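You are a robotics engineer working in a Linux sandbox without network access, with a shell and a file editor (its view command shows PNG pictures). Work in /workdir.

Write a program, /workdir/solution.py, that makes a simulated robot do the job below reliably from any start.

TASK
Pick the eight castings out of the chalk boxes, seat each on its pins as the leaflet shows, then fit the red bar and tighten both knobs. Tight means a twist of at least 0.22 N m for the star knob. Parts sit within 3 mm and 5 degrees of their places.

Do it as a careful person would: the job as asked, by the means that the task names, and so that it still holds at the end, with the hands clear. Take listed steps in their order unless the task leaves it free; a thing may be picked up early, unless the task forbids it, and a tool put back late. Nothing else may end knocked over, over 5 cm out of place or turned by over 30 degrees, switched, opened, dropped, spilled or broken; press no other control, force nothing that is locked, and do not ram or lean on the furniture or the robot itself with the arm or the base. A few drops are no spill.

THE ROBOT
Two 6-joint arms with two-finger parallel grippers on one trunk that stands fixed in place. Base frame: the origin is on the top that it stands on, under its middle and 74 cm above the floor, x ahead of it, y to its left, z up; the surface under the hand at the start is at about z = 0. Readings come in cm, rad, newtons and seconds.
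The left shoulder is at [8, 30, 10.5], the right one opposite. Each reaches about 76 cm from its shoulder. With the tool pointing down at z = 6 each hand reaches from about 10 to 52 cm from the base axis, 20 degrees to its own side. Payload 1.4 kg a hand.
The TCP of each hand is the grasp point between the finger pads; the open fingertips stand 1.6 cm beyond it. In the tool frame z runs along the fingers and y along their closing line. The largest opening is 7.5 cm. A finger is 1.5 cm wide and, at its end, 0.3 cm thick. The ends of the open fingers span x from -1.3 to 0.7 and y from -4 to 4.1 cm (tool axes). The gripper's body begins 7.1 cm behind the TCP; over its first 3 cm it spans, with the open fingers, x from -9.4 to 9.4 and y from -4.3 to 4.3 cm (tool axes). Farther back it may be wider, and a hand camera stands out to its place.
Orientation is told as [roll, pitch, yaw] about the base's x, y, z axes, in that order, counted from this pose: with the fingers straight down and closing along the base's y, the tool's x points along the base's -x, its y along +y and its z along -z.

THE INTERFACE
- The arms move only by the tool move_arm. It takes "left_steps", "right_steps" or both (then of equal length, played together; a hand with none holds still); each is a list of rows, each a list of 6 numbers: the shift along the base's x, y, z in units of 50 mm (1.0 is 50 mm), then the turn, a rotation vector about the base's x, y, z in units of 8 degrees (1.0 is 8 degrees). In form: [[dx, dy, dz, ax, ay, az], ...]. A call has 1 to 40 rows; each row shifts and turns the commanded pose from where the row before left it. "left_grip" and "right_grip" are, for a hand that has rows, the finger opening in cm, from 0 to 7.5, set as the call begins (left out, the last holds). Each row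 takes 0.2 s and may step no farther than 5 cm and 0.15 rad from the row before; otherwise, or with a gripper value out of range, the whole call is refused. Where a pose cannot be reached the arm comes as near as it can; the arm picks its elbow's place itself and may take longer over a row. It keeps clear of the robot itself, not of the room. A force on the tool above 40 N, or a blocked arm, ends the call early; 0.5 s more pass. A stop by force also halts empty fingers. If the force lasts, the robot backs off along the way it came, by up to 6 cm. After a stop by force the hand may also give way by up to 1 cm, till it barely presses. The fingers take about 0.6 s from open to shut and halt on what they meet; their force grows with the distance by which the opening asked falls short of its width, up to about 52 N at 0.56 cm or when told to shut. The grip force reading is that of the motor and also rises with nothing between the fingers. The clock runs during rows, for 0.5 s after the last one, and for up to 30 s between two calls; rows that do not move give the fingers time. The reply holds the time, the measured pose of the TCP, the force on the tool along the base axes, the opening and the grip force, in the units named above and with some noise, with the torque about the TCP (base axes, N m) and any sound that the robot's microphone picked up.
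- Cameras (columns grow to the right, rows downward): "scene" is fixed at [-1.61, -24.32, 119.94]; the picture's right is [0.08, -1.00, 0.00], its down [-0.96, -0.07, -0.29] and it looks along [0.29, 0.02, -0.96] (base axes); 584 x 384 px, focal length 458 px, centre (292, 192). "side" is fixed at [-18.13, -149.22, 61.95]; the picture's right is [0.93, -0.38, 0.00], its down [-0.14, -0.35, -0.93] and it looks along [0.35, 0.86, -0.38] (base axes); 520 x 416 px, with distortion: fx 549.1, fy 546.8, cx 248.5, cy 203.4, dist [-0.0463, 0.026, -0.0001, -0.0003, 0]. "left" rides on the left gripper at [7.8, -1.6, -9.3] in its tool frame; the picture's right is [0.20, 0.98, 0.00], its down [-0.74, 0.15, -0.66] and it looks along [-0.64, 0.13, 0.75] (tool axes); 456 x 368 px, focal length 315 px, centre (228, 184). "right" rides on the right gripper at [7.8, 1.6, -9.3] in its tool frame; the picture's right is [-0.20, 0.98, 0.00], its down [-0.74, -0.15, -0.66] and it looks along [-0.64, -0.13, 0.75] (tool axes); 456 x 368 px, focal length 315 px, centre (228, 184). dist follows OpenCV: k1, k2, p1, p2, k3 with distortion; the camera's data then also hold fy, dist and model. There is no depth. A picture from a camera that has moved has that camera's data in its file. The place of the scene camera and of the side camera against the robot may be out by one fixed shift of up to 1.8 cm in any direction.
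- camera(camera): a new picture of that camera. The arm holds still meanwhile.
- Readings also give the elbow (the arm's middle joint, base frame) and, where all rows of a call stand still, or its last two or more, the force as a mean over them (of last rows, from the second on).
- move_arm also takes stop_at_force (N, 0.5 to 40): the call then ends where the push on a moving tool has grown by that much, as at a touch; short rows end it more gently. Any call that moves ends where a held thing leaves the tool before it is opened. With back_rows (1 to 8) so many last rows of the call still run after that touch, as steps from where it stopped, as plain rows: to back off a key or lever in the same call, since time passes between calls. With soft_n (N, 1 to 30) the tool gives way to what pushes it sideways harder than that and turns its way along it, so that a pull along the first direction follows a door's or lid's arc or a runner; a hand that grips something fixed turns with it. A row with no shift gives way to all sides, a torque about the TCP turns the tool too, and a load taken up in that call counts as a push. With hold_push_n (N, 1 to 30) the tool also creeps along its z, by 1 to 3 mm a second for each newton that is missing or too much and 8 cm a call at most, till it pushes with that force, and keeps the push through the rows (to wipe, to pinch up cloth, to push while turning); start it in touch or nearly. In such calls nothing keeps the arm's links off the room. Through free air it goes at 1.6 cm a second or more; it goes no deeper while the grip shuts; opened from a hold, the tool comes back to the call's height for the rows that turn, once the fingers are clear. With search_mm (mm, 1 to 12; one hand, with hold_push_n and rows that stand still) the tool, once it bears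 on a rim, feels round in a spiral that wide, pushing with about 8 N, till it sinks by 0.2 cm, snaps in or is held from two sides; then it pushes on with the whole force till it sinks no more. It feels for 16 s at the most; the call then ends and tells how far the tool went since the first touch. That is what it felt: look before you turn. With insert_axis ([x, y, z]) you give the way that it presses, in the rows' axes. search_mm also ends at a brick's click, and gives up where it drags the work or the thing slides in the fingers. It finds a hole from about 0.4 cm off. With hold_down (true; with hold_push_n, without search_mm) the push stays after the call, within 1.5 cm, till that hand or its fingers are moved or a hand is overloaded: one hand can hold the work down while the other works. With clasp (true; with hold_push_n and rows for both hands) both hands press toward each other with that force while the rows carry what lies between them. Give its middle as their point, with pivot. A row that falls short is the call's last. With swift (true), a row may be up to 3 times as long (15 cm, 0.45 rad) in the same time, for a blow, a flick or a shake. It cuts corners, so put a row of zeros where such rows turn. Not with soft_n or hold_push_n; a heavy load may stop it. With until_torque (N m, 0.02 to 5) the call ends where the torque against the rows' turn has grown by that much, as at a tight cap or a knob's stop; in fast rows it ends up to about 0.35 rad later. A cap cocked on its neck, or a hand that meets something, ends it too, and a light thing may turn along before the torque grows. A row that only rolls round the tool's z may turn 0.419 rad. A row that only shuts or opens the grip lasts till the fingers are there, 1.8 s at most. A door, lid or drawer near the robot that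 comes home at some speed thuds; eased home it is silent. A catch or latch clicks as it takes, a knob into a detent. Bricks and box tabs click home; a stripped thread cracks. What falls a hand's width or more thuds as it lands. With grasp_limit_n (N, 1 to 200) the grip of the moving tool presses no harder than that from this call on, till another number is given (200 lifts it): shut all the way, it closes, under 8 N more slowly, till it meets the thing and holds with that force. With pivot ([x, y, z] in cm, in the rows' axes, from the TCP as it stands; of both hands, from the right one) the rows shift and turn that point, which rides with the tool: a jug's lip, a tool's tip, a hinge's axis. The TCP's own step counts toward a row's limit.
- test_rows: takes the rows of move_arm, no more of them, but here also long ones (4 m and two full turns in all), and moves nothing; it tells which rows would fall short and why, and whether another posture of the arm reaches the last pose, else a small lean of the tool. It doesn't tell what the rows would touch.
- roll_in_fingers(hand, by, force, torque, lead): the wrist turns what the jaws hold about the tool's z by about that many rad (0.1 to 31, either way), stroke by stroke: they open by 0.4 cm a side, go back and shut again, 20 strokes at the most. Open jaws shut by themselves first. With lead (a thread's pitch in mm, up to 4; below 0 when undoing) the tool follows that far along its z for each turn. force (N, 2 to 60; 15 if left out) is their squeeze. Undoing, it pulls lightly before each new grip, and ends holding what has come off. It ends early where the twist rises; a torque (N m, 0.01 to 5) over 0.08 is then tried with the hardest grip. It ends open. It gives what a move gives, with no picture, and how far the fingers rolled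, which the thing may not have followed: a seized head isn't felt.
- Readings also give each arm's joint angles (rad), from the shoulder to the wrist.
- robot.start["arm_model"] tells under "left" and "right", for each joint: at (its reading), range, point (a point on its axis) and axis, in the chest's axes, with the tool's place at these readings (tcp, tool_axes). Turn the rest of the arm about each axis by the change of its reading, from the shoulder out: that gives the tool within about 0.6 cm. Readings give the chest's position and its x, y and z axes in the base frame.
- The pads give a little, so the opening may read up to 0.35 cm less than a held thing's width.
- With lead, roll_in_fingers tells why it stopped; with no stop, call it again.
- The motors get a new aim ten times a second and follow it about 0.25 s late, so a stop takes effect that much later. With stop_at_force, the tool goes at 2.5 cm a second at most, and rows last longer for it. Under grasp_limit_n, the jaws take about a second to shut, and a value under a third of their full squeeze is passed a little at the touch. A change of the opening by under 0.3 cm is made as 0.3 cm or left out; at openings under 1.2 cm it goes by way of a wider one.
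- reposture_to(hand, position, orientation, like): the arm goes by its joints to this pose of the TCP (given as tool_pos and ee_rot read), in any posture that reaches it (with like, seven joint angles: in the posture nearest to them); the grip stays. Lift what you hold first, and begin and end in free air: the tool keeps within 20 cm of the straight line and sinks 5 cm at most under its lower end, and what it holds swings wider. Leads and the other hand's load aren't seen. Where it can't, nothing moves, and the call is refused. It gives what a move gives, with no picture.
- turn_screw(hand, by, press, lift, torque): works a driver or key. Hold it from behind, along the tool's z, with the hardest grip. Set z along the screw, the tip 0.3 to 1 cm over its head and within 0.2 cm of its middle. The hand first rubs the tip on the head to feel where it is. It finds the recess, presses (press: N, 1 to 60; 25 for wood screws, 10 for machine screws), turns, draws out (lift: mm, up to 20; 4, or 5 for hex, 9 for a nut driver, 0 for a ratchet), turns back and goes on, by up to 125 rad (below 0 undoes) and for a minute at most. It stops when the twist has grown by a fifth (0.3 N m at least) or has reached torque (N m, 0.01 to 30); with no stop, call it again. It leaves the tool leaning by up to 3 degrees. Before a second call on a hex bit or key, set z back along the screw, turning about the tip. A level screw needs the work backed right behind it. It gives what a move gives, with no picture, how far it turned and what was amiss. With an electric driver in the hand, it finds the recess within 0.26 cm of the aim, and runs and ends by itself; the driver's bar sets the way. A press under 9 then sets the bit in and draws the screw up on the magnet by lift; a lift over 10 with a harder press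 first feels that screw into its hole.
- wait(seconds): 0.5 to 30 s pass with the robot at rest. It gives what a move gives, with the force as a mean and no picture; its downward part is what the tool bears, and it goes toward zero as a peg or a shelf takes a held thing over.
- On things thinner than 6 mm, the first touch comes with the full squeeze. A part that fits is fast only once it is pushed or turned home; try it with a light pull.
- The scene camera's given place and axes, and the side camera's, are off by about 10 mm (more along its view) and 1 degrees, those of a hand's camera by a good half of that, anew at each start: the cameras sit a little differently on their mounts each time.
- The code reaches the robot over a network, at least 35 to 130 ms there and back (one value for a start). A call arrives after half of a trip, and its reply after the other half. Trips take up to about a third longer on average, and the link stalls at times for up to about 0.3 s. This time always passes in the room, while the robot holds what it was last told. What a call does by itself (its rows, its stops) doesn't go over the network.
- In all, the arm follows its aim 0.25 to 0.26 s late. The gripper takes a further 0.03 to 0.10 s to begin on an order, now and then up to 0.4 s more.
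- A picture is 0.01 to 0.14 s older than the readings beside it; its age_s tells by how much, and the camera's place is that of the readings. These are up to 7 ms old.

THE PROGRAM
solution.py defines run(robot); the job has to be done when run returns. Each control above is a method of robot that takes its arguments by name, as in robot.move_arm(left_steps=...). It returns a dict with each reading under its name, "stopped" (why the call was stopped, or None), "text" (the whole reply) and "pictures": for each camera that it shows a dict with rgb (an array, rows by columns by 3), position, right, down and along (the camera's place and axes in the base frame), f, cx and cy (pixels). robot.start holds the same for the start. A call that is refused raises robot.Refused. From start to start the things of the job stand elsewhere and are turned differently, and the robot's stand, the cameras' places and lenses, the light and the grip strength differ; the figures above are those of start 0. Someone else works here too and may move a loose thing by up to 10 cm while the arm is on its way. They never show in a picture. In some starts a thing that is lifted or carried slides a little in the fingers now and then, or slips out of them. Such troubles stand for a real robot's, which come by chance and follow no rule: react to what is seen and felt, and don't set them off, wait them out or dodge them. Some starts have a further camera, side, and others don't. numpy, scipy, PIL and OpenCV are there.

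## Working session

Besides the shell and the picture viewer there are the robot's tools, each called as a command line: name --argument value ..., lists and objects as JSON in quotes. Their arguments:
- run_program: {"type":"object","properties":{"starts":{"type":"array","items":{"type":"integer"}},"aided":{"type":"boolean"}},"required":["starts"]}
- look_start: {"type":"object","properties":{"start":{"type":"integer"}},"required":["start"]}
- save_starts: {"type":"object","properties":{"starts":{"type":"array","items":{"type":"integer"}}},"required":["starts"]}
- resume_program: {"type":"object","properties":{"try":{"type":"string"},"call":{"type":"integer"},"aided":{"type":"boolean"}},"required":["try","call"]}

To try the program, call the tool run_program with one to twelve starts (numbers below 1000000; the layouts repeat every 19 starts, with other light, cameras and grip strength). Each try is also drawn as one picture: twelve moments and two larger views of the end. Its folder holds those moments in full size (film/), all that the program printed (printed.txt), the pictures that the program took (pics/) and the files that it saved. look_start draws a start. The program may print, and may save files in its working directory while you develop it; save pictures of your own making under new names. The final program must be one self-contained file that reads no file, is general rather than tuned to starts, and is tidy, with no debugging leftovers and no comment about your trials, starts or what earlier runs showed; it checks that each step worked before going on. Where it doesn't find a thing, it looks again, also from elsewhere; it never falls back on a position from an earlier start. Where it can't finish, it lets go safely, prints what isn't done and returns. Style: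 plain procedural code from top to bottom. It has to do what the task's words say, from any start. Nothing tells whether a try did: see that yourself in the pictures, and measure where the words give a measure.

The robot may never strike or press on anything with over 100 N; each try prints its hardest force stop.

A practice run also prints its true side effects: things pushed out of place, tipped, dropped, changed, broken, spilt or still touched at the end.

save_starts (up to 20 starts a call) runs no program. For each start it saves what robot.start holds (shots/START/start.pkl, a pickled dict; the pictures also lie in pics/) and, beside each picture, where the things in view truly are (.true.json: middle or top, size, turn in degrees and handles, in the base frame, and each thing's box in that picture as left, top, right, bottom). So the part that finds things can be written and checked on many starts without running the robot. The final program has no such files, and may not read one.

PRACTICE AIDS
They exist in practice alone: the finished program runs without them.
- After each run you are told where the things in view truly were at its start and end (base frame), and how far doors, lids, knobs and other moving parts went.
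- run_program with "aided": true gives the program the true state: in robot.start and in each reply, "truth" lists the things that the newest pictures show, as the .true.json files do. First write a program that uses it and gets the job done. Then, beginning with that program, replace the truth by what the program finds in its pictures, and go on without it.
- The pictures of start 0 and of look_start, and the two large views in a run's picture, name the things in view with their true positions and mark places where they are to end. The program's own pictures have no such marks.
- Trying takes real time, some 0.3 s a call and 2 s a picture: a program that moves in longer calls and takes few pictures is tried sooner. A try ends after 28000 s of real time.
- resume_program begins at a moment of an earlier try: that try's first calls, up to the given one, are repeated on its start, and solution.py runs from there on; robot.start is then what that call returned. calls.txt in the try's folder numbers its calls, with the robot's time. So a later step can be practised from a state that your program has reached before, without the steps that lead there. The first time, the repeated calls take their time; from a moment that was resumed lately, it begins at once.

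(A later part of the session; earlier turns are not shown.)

```bash
cd /workdir && ls && wc -l src/*.py && cat hooks.py && cat build.sh
```

```text
V.pkl
a1.py
a2.py
a3.py
a4.py
ba.py
ba2.pkl
ba2.py
ba3.py
ba4.py
build.sh
cal.py
dev.py
dv.py
e1.py
e2.py
e3.py
e4.py
e5.py
ed.py
fing.py
fing2.py
found.pkl
hooks.py
kin.py
lint.py
p1.txt
p2.txt
pics
pl.py
probeL.pkl
runs
shots
sol.py
solution.py
src
src_011
start0
t7.py
t_app.py
t_bias.py
t_cal.py
t_cases.py
t_chroma.py
t_col.py
t_f2.py
t_fall.py
t_fr.py
t_hand.py
t_knob.py
t_ks.py
t_ks2.py
t_load.py
t_mv.py
t_near.py
t_plan.py
t_probe.py
t_probe2.py
t_right.py
t_sc2.py
t_scene.py
truth.py
v
views.pkl
vis.py
x1.py
x2.py
x3.py
   126 src/00_head.py
    95 src/10_geom.py
   114 src/20_edges.py
   188 src/30_models.py
   199 src/40_find.py
   281 src/50_arm.py
   155 src/60_see.py
   159 src/65_things.py
   114 src/70_plan.py
   126 src/75_fallen.py
   206 src/80_handle.py
   119 src/82_right.py
    71 src/85_knob.py
    98 src/90_run.py
  2051 total
# development only: wraps the functions of sol.py with tracing
import pickle as _pk, time as _tm, os as _os, traceback as _tb
np.set_printoptions(precision=2,suppress=True,linewidth=200)
_S=dict(n=0,t=0.,pic=0,depth=0,calls=0,job=None)
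_os.makedirs('d',exist_ok=True)
_out=open('log.txt','w')
def _p(*a): print('%4d %6.1f'%(_S['calls'],_S['t']),'  '*_S['depth']+' '.join(str(x) for x in a),flush=True,file=_out)
def _fmt(x):
    if isinstance(x,np.ndarray) and x.shape==(4,4): return '<%.2f %.2f %.2f yaw %.1f tilt %.1f>'%(*x[:3,3],yaw_of(x if x[2,2]>0 else x@DOWN)/DEG,tilt_of(x if x[2,2]>0 else x@DOWN)/DEG)
    if isinstance(x,dict):
        if 'robot' in x or 'shade' in x: return ''
        if 'command' in x: return x['side']
        if 'relief' in x: return x['name']
        return '{'+' '.join('%s=%s'%(k,_fmt(v)) for k,v in x.items() if k not in('covariance','good'))+'}'
    if isinstance(x,(float,np.floating)): return '%.2f'%x
    if isinstance(x,tuple): return '('+' '.join(_fmt(v) for v in x)+')'
    if isinstance(x,np.ndarray): return str(x).replace('\n','') if x.size<12 else ''
    return str(x)
def _trace(name,enter=True):
    f=globals().get(name)
    if f is None: return
    def g(*a,**k):
        if enter: _p(name,*[_fmt(x) for x in a]); _S['depth']+=1
        try: r=f(*a,**k)
        finally:
            if enter: _S['depth']-=1
        if r is not None or not enter: _p('=>' if enter else name,_fmt(r))
        return r
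    globals()[name]=g
class _Robot:
    def __init__(s,r): s.r=r; s.start=r.start; s.Refused=r.Refused
    def __getattr__(s,n):
        f=getattr(s.r,n)
        def g(**k):
            r=f(**k); _S['calls']+=1
            if 'time_s' in r: _S['t']=r['time_s']
            if r.get('stopped'): _p('STOPPED',r['stopped'])
            if n not in('move_arm','camera'): _p(n)
            elif n=='move_arm':
                ex=[l for l in r['text'].split('\n') if l and not l.startswith(('left_','right_','time_s','chest','left joints','right joints','stops so far'))]
                if ex: _p('TEXT',' | '.join(ex)[:400])
            _S['last']=r
            if 'truth' in r and n=='camera': _S['truth']=r['truth']
            return r
        return g
_drive=drive
def drive(job,arm,path,rest=2,touching=False,**k):
    q0=arm['q'].copy(); r=_drive(job,arm,path,rest,touching,**k); s=arm['side']
    e=tool_of(job,arm)[:3,3]-pose_at(job['belief'],s,path[-1])[:3,3]
    _p('drive',s[0],len(path),'err',e,'dq',np.degrees(arm['q']-path[-1]),'F',_S['last'][s+'_wrist_force'],'Mz',_S['last'][s+'_torque'][2],'gap',arm['gap'])
    _S.setdefault('moves',[]).append((s,q0,np.array(path),arm['q'].copy(),arm['command'].copy(),touching))
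    return r
_look=look
def look(job,arm):
    p=_look(job,arm); _S['pic']+=1; p['n']=_S['pic']; _p('look #%d'%p['n'],_fmt(p['tool']))
    _pk.dump({k:v for k,v in p.items() if k not in('colour','shade','red','blue','hidden')}|dict(belief=job['belief'].copy(),mount=arm['mount'],places=dict(job['places']),call=_S['calls']),open('d/%03d.pkl'%p['n'],'wb'))
    return p
_scene=scene_picture
def scene_picture(job):
    p=_scene(job); _S['pic']+=1; p['n']=_S['pic']; _p('scene #%d'%p['n'])
    _pk.dump({k:v for k,v in p.items() if k not in('colour','shade','red','blue')}|dict(belief=job['belief'].copy()),open('d/%03d.pkl'%p['n'],'wb'))
    return p
_mn=match_near
def match_near(pic,model,T,*a,**k):
    f=_mn(pic,model,T,*a,**k); d=untwist(inv(T)@f['pose'])
    if f['match']>.5 or a[0]!=.25:
        _p('match',_fmt(model),'%.2f seen %.2f'%(f['match'],f['seen']),'d',np.degrees(d[:3]),d[3:])
    with open('d/fits.pkl','ab') as o: _pk.dump((pic.get('n'),model['name'],inv(pic['pose'])@T,inv(pic['pose'])@f['pose'],f['match']),o)
    return f
_learn=learn
def learn(job,pic,place,fit):
    d=untwist(inv(place(job['belief']))@fit['pose']); r=_learn(job,pic,place,fit)
    if place is jig_of: _p('jig n',fit['count'],'%.2f'%fit['match'],np.degrees(d[:3]),d[3:])
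    return r
_sv=survey
def survey(job,pic):
    _sv(job,pic); _p('survey',{n:_fmt(T) for n,T in job['places'].items() if n not in job['sure']},'leaflet',_fmt(job['leaflet']))
_cal=calibrate
def calibrate(job,arm,n):
    r=_cal(job,arm,n); _p('calibrated',r,job['belief'][:4],np.degrees(job['belief'][ARM_AT[arm['side']]]),untwist(inv(arm['given_mount'])@arm['mount'])); return r
_pm=plan_move
def plan_move(job,name,*a,**k):
    r=_pm(job,name,*a,**k); m=job['models'][name]
    _p('plan',name,_fmt(job['places'][name]),_fmt(r),'' if r is None else 'lean %d cost %.1f'%(m['leans'][r['grip']]/DEG,m['costs'][r['grip']])); return r
_sf=set_fingers
def set_fingers(job,arm,opening,**k):
    _sf(job,arm,opening,**k); _p('fingers %.1f'%opening,'gap',arm['gap'],'force',_S['last'][arm['side']+'_grasp_force'])
_TN={'far steering arm':'left-hand steering arm','far hub carrier':'right-hand hub carrier','drop link':'drop link','far caliper bracket':'right-hand caliper bracket','near caliper bracket':'left-hand caliper bracket','wishbone':'wishbone','near steering arm':'right-hand steering arm','near hub carrier':'left-hand hub carrier','bar':'keeper bar','red bar':'keeper bar','knob':'star knob','left knob':'star knob','right knob':'star knob'}
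def _true(m): return ' '.join('%s y%d t%d'%(t['centre'],t['yaw'],t['tilt']) for t in _S.get('truth',[]) if t['name']==_TN[m['name']])
_ch=check_hold
def check_hold(job,arm,pic):
    h=arm['held']; r=_ch(job,arm,pic); d=untwist(arm['held']@inv(h)); _p('hold',r,np.degrees(d[:3]),d[3:],'TRUE',_true(arm['thing'])); return r
_ip=in_place
def in_place(job,arm,name):
    r=_ip(job,arm,name); _p('TRUE',_true(job['models'][name])); return r
def _checkpoint(name):
    f=globals().get(name)
    if f is None: return
    def g(job,*a,**k):
        _pk.dump({x:v for x,v in job.items() if x not in('robot','models','outlines','jig','close map','wide map')},open('d/job_%d.pkl'%_S['calls'],'wb'))
        _p('CHECKPOINT',name,*[_fmt(x) for x in a]); return f(job,*a,**k)
    globals()[name]=g
for _n in ('find','pick','seat','set_down','line_up','recognise','lower','start_thread','draw_tight','check_bar_end','view_bar_end','in_place','tighten','note_setback','take','let_go','look_round','set_upright','locate'): _trace(_n)
for _n in ('load_casting','install'): _checkpoint(_n)
def resumed(robot,path):
    job=new_job.__wrapped__(robot,path) if hasattr(new_job,'__wrapped__') else None
    return job
def load_job(robot,path):
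    saved=_pk.load(open(path,'rb')); global new_arm
    keep=new_arm; new_arm=lambda start,side: saved['arms'][side]
    job=new_job(robot); new_arm=keep; job.update(saved); [a.setdefault('in_step',True) for a in job['arms'].values()]; draw_maps(job); _S['calls']=int(path.split('_')[-1][:-4]); return job
_run=run
def run(robot):
    t=_tm.time()
    try: (globals().get('experiment') or _run)(_Robot(robot))
    except Exception: print(_tb.format_exc()[-700:]); _p(_tb.format_exc())
    _pk.dump(_S.get('moves'),open('d/moves.pkl','wb')); _p('END real',round(_tm.time()-t),'cpu',round(_tm.process_time()))
    _out.close()
#!/bin/bash
# ./build.sh [extra.py] : sol.py = the program; solution.py = program + tracing (+ experiment)
cd /workdir; cat src/*.py > sol.py; cat sol.py hooks.py $1 > solution.py; python -m pyflakes sol.py 2>/dev/null; python -c "import sol"
```

```bash
cd /workdir && cat src/00_head.py src/10_geom.py src/20_edges.py
```

```text
"""Load the pin jig: seat eight castings, fit the red keeper bar, tighten both star knobs.

Lengths are in cm and angles in rad. A pose is a 4 x 4 matrix. The scene camera gives the rough
places. The hand cameras give the exact ones: they see the fingers, the thing between them and
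the yellow outlines on the jig in one picture, so the arms' own errors drop out.
"""
import cv2
import numpy as np
from numpy.linalg import inv, norm
from scipy.ndimage import map_coordinates
from scipy.optimize import minimize
from scipy.spatial.distance import cdist
from scipy.spatial.transform import Rotation

DEG = np.pi / 180
PIXEL_WEIGHT = 0.5

# ---------------------------------------------------------------- the robot

SIDES = ("left", "right")
BASE = {"left": (6.0, 30.0), "right": (6.0, -30.0)}
SHOULDER_Z, SHOULDER_OUT, UPPER_ARM, FOREARM = 10.5, 2.0, 26.4, (24.5, 6.0)
WRIST, HAND, TCP_OUT = 7.39, 16.64, 4.4
DOWN = np.diag([-1.0, 1.0, -1.0, 1.0])
JOINT_RANGE = {"left": np.array([[-1.7, -1.2, 0.6, -1.5, -1.45, -2.03], [2.55, 2.0, 3.0, 1.52, 1.45, 2.03]]),
               "right": np.array([[-2.55, -1.2, 0.6, -1.5, -1.45, -2.03], [1.7, 2.0, 3.0, 1.52, 1.45, 2.03]])}
# Friction makes a joint trail its command by about TRAIL; LEVER is its distance from the tool.
TRAIL = np.array([0.4, 1.35, 1.2, 1.25, 0.97, 0.8]) * DEG
LEVER = np.array([40.0, 40.0, 36.0, 25.0, 18.0, 8.0])
# How far each joint gives, per cm of lever, under the weight of the bar.
GIVE = np.array([0.0, 0.05, 0.03, 0.3, 0.3, 0.3]) * DEG
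# Postures of the left arm: drawn in, turned out of the other's way, and out of the scene camera's view.
TUCKED = np.array([0.0, 0.0, 1.55, 1.35, 0.0, 0.0])
ASIDE = np.array([1.1, 0.0, 1.55, 1.35, 0.0, 0.0])
AWAY = np.array([2.45, 0.5, 1.2, 1.2, 0.0, 0.0])
OPEN, TIP = 7.5, 1.6
# The hand may lean about its closing line, fingers outward, to reach farther.
LEANS = np.array([-24, -16, -8, 0, 8, 16, 24, 32, 38, 44]) * DEG
CAMERA_AT, VIEW_RAY = np.array([7.8, 0.0, -9.3]), np.array([-0.49, 0.0, 0.872])
# A finger's outline as its camera sees it, in tool axes, y counted from the gripping face.
FINGER_OUTLINE = np.array([[0.52, 2.23, -4.33], [0.57, 0.85, -1.17], [0.62, 0.31, 1.56],
                           [0.56, 0.05, 1.5], [-0.55, 0.04, 1.46], [-2.81, 0.12, -0.99]])
# Its cross sections: z, least x, greatest x, inner y, outer y.
FINGER_SECTIONS = [(1.55, -0.55, 0.62, 0.0, 0.3), (-1.15, -2.9, 0.6, 0.05, 0.85),
                   (-4.3, -5.8, 0.7, 0.15, 2.3), (-7.0, -7.5, 0.9, 0.3, 3.6)]
# The arms refuse poses at which one of these balls (x, y, z, radius in tool axes) meets the robot's
# body, taken as upright rounded boxes: x, y, half length, half width, height, rounding.
GUARDS = np.array([(x, way * y, z, radius) for way in (-1, 1) for x, y, z, radius in
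                   [(0.3, 4.9, -2.8, 1.3), (-0.5, 3.4, -4.8, 3.3), (-4.8, 0.6, -7.4, 6.9), (-4.8, 6.2, -5.6, 1.3),
                    (8.9, 2.0, -9.4, 2.0)]])
BODY = [(6, 30, 0, 0, 10.65, 5.8), (6, 30, 4.0, 11.8, 3.7, 0), (6, -30, 0, 0, 10.65, 5.8), (6, -30, 4.0, 11.8, 3.7, 0),
        (0, 0, 0, 0, 100, 4.0)]
POST_ROOM = 7.5

# ---------------------------------------------------------------- the work

# A casting is a set of bosses (x, y, radius, bore radius) joined by webs (boss, boss, half
# width at each end). Boss 0 lies under the bar; x points from there to the edge of the jig.
CASTING_HEIGHT, WEB_HEIGHT, WEB_RIB = 2.0, 1.1, (0.25, 1.5)
SHAPES = {
    "steering arm": dict(bosses=[(0, 0, 1.1, 0.5), (3.4, 0, 1.1, 0.5), (8.2, 2.6, 1.2, 0.6)],
                         webs=[(0, 1, 0.92, 0.92), (1, 2, 0.92, 0.72)], pinned=[0, 2]),
    "hub carrier": dict(bosses=[(0, 0, 1.1, 0.5), (4.4, 0, 2.1, 1.3), (8.4, 2.4, 0.9, 0.4)],
                        webs=[(0, 1, 0.82, 1.3), (1, 2, 1.1, 0.61)], pinned=[0, 1]),
    "drop link": dict(bosses=[(0, 0, 1.1, 0.5), (8.0, 0, 1.5, 0.8)],
                      webs=[(0, 1, 0.71, 0.9)], pinned=[0, 1]),
    "caliper bracket": dict(bosses=[(0, 0, 1.1, 0.5), (8.4, 0, 1.1, 0.5), (3.0, 2.9, 1.0, 0.4)],
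                            webs=[(0, 1, 0.61, 0.61), (1, 2, 0.61, 0.61), (0, 2, 0.61, 0.61)], pinned=[0, 1]),
    "wishbone": dict(bosses=[(0, 0, 1.1, 0.5), (7.8, 1.8, 1.0, 0.5), (7.8, -1.8, 1.0, 0.5)],
                     webs=[(0, 1, 0.62, 0.62), (0, 2, 0.62, 0.62)], pinned=[0, 1, 2]),
}
# Where the jaws take each shape: x, y, the directions of the jaws' faces in degrees, width, cost.
# Grips that cost ROUGH_GRIP or more serve mainly to move a casting to a handier place.
ROUGH_GRIP, SECOND_MOVE = 2.0, 40.0
GRIPS = {
    "steering arm": [(5.4, 1.1, [28], 1.7, 0.2), (3.37, 0.12, [14], 2.3, 0.6), (8.3, 2.65, [8, 48], 2.4, 2.0),
                     (8.4, 2.7, [-5, 62], 2.5, 3.0), (-0.2, 0, [-15, 15], 2.3, 2.5), (-0.3, 0, [-30, 30], 2.4, 3.5)],
    "hub carrier": [(4.4, 0, [5, 15, 25], 4.2, 0.0), (4.4, 0, [-5, 35], 4.2, 0.4), (4.4, 0, [-15, 45], 4.2, 1.0),
                    (4.4, 0, [-25, 55], 4.3, 2.5)],
    "drop link": [(4.2, 0, [0], 1.65, 0.0), (8.0, 0, [-25, -12, 12, 25], 3.0, 2.0), (8.2, 0, [-40, 40], 3.1, 3.0)],
    "caliper bracket": [(3.0, 1.65, [0], 4.5, 0.0), (3.0, 1.6, [-10, 10], 4.6, 2.0), (8.6, 0, [-28, -14], 2.4, 3.0),
                        (-0.3, -0.1, [22, 37], 2.5, 3.5)],
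    "wishbone": [(4.8, 0, [0], 3.9, 0.0), (7.8, 0, [0], 5.6, 2.0), (-0.2, 0, [-15, 15], 2.3, 3.0),
                 (-0.3, 0, [-30, 30], 2.4, 4.0)],
}
# The nests in the leaflet's order: shape, hand (-1 is its mirror image), row, y on the jig.
NESTS = {
    "far steering arm": ("steering arm", 1, 1, 9.48), "far hub carrier": ("hub carrier", -1, 1, 4.21),
    "drop link": ("drop link", 1, 1, -3.61), "far caliper bracket": ("caliper bracket", -1, 1, -9.43),
    "near caliper bracket": ("caliper bracket", 1, -1, 12.23), "wishbone": ("wishbone", 1, -1, 3.61),
    "near steering arm": ("steering arm", -1, -1, -4.97), "near hub carrier": ("hub carrier", 1, -1, -10.23),
}
ROW_X, OUTLINE_GAP = 1.52, 0.1
# The jig's origin is the middle of its plate's top.
PLATE_HALF, PLATE_TOP = (12.5, 17.8), 1.2
PAD_TOP, INNER_PIN_TOP, PIN_TOP, POST_TOP, STUD_TOP, STUD_Y = 0.6, 2.4, 3.7, 2.6, 4.5, 15.8
PAD_OUT, JIG_CELL = 0.35, 0.05
RIM_IN, RIM_OUT, RIM_Z, RING_POINTS = 0.01, 0.04, 0.03, 28
BAR_HALF, BAR_THICK, RIB_HALF, RIB_TOP = (17.2, 2.2), 0.8, (11.0, 0.6), 2.4
KNOB_HEIGHT, KNOB_HUB, STAR_FOOT, STAR_CORE, LOBE_OUT, LOBE_RADIUS = 2.7, 0.8, 1.57, 1.39, 1.376, 0.53
# A knob drops by LEAD_IN onto its stud before the thread takes. It is turned on to TIGHT (N m).
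LEAD_IN, PITCH, TIGHT = 0.33, 0.125, 0.6
# A thing is lined up HOVER over its pins. If it doesn't go on, it is aimed a little aside the next time.
HOVER = 0.5
NUDGES = [(0, 0), (0, 0), (0.17, 0), (-0.17, 0), (0, 0.17), (0, -0.17)]
# How far from its nest a thing may seem to lie, along its own axes, when it is on its pins.
IN_NEST = {"casting": (0.35, 0.35, 0.35), "bar": (0.8, 0.35, 0.5), "knob": (0.5, 0.5, 0.5)}
LEAFLET_SLOPE, WALL_X = 2.75, 75.0
# The robot's post and the feet of its arms: x, y, radius, height.
FIXTURES = [(0, 0, 6.5, 4.0), (0, 0, 4.0, 100.0), (6, 30, 5.5, 30.0), (6, -30, 5.5, 30.0)]
# The height maps: corner and number of cells.
MAP, MAP_CELL = (np.array([-30.0, -105.0]), (440, 840)), 0.25
# Where things are looked for: corner and size.
TABLE = np.array([-10.0, -90.0]), (85, 180)

# ---------------------------------------------------------------- the belief

# One vector holds what the hand cameras teach: the jig's x, y, yaw and z, the x, y and yaw of the
# loose thing in view, and for each arm six joint offsets, two sags and the camera's tilt.
JIG_AT, LOOSE_AT = slice(0, 4), slice(4, 7)
ARM_AT = {"left": slice(7, 18), "right": slice(18, 29)}
DOUBT = np.r_[4.0, 4.0, 0.05, 0.1, 4.0, 4.0, 0.5, np.tile(np.repeat([2.0, 0.7, 0.6], [6, 2, 3]) * DEG, 2)]
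VIEW_NOISE = np.array([0.3 * DEG] * 3 + [0.12] * 3)
# How far a fit may stray from its prior, for a thing on the table and for one in the hand.
ON_TABLE = np.array([0.015, 0.015, 0.1, 0.6, 0.6, 0.3])
IN_HAND = np.array([0.03, 0.03, 0.1, 0.3, 0.3, 0.1])

# ---------------------------------------------------------------- poses

def turn(x=0.0, y=0.0, z=0.0):
    """The pose that turns by this rotation vector."""
    T = np.eye(4)
    T[:3, :3] = cv2.Rodrigues(np.array([x, y, z], float))[0]
    return T


def shift(x=0.0, y=0.0, z=0.0):
    T = np.eye(4)
    T[:3, 3] = x, y, z
    return T


def flat(x, y, yaw, z=0.0):
    """The pose of a thing that lies level."""
    return shift(x, y, z) @ turn(z=yaw)


def twist(v):
    """The pose of six numbers: rotation vector, then shift."""
    return shift(*v[3:6]) @ turn(*v[:3])


def untwist(T):
    return np.r_[Rotation.from_matrix(T[:3, :3]).as_rotvec(), T[:3, 3]]


def yaw_of(T):
    return np.arctan2(T[1, 0] - T[0, 1], T[0, 0] + T[1, 1])


def tilt_of(T):
    return np.arccos(np.clip(T[2, 2], -1, 1))


def levelled(T, z=None):
    return flat(T[0, 3], T[1, 3], yaw_of(T), T[2, 3] if z is None else z)


def apply(T, points):
    return np.asarray(points) @ T[:3, :3].T + T[:3, 3]


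def apply_each(poses, points):
    return np.swapaxes(poses[..., :3, :3] @ points.T + poses[..., :3, 3:], -1, -2)


def at_height(xy, z):
    xy = np.asarray(xy, float)
    return np.concatenate([xy, np.broadcast_to(z, xy.shape[:-1])[..., None]], -1)


def spokes(count):
    angles = np.arange(count) * 2 * np.pi / count
    return np.c_[np.cos(angles), np.sin(angles)]


def hinge(axis, angles):
    """A stack of poses that turn about the x, y or z axis (0, 1, 2)."""
    T = np.tile(np.eye(4), np.shape(angles) + (1, 1))
    i, j = (axis + 1) % 3, (axis + 2) % 3
    T[..., i, i] = T[..., j, j] = np.cos(angles)
    T[..., j, i], T[..., i, j] = np.sin(angles), -np.sin(angles)
    return T


def forward(side, q):
    """The tool's pose at joint angles (azimuth, shoulder, elbow, pitch, yaw, roll), or a stack of such."""
    azimuth, shoulder, elbow, pitch, yaw, roll = np.moveaxis(q, -1, 0)
    return (shift(*BASE[side], SHOULDER_Z) @ hinge(2, azimuth) @ shift(SHOULDER_OUT) @ hinge(1, shoulder)
            @ shift(z=UPPER_ARM) @ hinge(1, elbow - np.pi / 2) @ shift(FOREARM[0], 0, FOREARM[1])
            @ hinge(1, pitch - np.pi / 2) @ shift(z=-WRIST) @ hinge(0, yaw) @ shift(z=-HAND)
            @ hinge(2, roll) @ shift(-TCP_OUT) @ DOWN)


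def inverse(side, T):
    """The joint angles for one tool pose or a stack of them. Too far a pose gives a straight elbow."""
    x, z = T[..., :3, 0], T[..., :3, 2]
    w = T[..., :3, 3] - TCP_OUT * x - HAND * z - [*BASE[side], SHOULDER_Z]
    azimuth = np.arctan2(w[..., 1], w[..., 0])
    c, s = np.cos(azimuth), np.sin(azimuth)
    yaw = np.arcsin(np.clip(c * z[..., 1] - s * z[..., 0], -1, 1))
    pitch = np.arctan2(-c * z[..., 0] - s * z[..., 1], -z[..., 2])
    ahead = np.stack([c * np.cos(pitch), s * np.cos(pitch), -np.sin(pitch)], -1)
    roll = np.arctan2(-(x * np.cross(ahead, z)).sum(-1), -(x * ahead).sum(-1))
    r = np.hypot(w[..., 0], w[..., 1]) - SHOULDER_OUT + WRIST * np.sin(pitch)
    h = w[..., 2] + WRIST * np.cos(pitch)
    length = np.hypot(*FOREARM)
    bend = np.arccos(np.clip((r * r + h * h - UPPER_ARM ** 2 - length ** 2) / (2 * UPPER_ARM * length), -1, 1))
    shoulder = np.arctan2(r, h) - np.arctan2(length * np.sin(bend), UPPER_ARM + length * np.cos(bend))
    elbow = bend + np.arctan2(FOREARM[1], FOREARM[0])
    return np.stack([azimuth, shoulder, elbow, pitch + np.pi - shoulder - elbow, yaw, roll], -1)

# ---------------------------------------------------------------- pictures and edges

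def prepared(picture):
    """Adds the given camera pose and the channels that the finders work on."""
    rgb = picture["rgb"].astype(np.float32)
    axes = Rotation.from_matrix(np.c_[picture["right"], picture["down"], picture["along"]])
    given = shift(*picture["position"])
    given[:3, :3] = axes.as_matrix()
    red, green, blue, shade = (cv2.GaussianBlur(np.log(channel + 30), (0, 0), 0.7)
                               for channel in (*cv2.split(rgb), rgb.mean(2)))
    return dict(picture, given=given, pose=given, colour=rgb, shade=shade, red=red - green, blue=blue - red,
                mauve=(red + blue) / 2 - green, hidden=np.zeros_like(shade))


def project(pic, T, points):
    """The pixels of points of a thing whose pose is T."""
    p = apply(inv(pic["pose"]) @ T, points)
    return p[..., :2] / np.maximum(p[..., 2:], 0.1) * pic["f"] + [pic["cx"], pic["cy"]]


def on_plane(pic, camera, pixels, z):
    """Where the rays of these pixels meet the plane at height z, and how far off that is."""
    rays = at_height((pixels - [pic["cx"], pic["cy"]]) / pic["f"], 1.0) @ camera[:3, :3].T
    depth = (z - camera[2, 3]) / np.minimum(rays[..., 2], -1e-3)
    return camera[:2, 3] + rays[..., :2] * depth[..., None], depth


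def sample(image, pixels):
    if not pixels.size:
        return np.zeros(pixels.shape[:-1], np.float32)
    uv = (pixels.reshape(-1, pixels.shape[-2], 2) - 0.5).astype(np.float32)
    values = [cv2.remap(image, uv[i:i + 30000], None, cv2.INTER_LINEAR, borderMode=cv2.BORDER_REPLICATE)
              for i in range(0, len(uv), 30000)]
    return np.concatenate(values).reshape(pixels.shape[:-1] + image.shape[2:])


def in_sight(pic, pixels):
    rows, columns = pic["hidden"].shape
    inside = ((pixels > 2) & (pixels < [columns - 2, rows - 2])).all(-1)
    return inside & (sample(pic["hidden"], pixels) < 0.5)


def edge_points(points, along, brighter):
    """Edge model: each point with a step along its edge and a step toward the brighter side."""
    return np.stack([points, points + 0.02 * along, points + 0.02 * brighter], 1)


def level_edges(xy, z, brighter):
    return edge_points(at_height(xy, z), at_height(brighter[:, ::-1] * [-1, 1], 0.0), at_height(brighter, 0.0))


def edge_pixels(pic, T, edges):
    uv = project(pic, T, edges)
    normal = (uv[:, 1] - uv[:, 0])[:, ::-1] * [-1, 1]
    normal *= (np.sign((normal * (uv[:, 2] - uv[:, 0])).sum(1)) / (norm(normal, axis=1) + 1e-9))[:, None]
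    return uv[:, 0], normal


def best_shift(pic, channel, edges, T, shifts, blur=1.5):
    """Of T moved by each of these shifts, the pose whose edges match best, and its score."""
    image = cv2.GaussianBlur(pic[channel], (0, 0), blur)
    normal = edge_pixels(pic, T, edges)[1] * blur
    uv = project(pic, T, edges[:, 0] + shifts[:, None])
    slope = sample(image, uv + normal) - sample(image, uv - normal)
    score = (np.tanh(slope / 0.12) * in_sight(pic, uv)).mean(1)
    return T @ shift(*shifts[score.argmax()]), score.max()


def linearised(function, v):
    value = function(v)
    return value, np.stack([(function(v + 1e-3 * d) - value) / 1e-3 for d in np.eye(len(v))], 1)


def solve(residuals, v, steps, soft):
    """Gauss-Newton steps on robustly weighted pixel errors and a unit prior: result and covariance."""
    for _ in range(steps):
        r, jacobian = linearised(residuals, v)
        weighted = jacobian.T / (1 + (r / soft) ** 2) * PIXEL_WEIGHT
        covariance = inv(weighted @ jacobian + np.eye(len(v)))
        v = v - covariance @ (weighted @ r + v)
    return v, covariance


def fit_edges(pic, channel, edges, prior, spread, start=None, reaches=(6, 4, 2.5, 1.5)):
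    """The pose near the prior that lays the model on the picture's edges.

    spread is the prior's uncertainty as a twist. The result also has the pose's covariance, the
    share of the model that is in sight, and the share of that which lies on edges.
    """
    v = np.zeros(6) if start is None else untwist(inv(prior) @ start) / spread
    for reach in reaches:
        uv, normal = edge_pixels(pic, prior @ twist(v * spread), edges)
        steps = np.arange(-reach - 1, reach + 1.1, 0.25)
        profile = sample(pic[channel], uv[:, None] + steps[:, None] * normal[:, None])
        slope, steps = profile[:, 8:] - profile[:, :-8], steps[4:-4]
        pick = (slope * np.exp(-0.5 * (steps / reach) ** 2)).argmax(1)
        seen = in_sight(pic, uv)
        good = seen & (slope[np.arange(len(uv)), pick] > 0.06) & (abs(steps[pick]) < reach)
        goal = ((uv + steps[pick, None] * normal) * normal).sum(1)

        def errors(v):
            return ((project(pic, prior @ twist(v * spread), edges[:, 0]) * normal).sum(1) - goal)[good]

        v, covariance = solve(errors, v, 3, reach / 3)
    good[good] = abs(errors(v)) < 1.0
    return dict(pose=prior @ twist(v * spread), covariance=covariance * np.outer(spread, spread),
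                good=good, seen=seen.mean(), match=good.sum() / max(seen.sum(), 25))


def grid_of(*spans):
    """All points of a grid, each axis given as (half width, step)."""
    axes = [np.arange(-half, half + 1e-6, step) for half, step in spans]
    return np.stack(np.meshgrid(*axes, indexing="ij"), -1).reshape(-1, len(spans))
```

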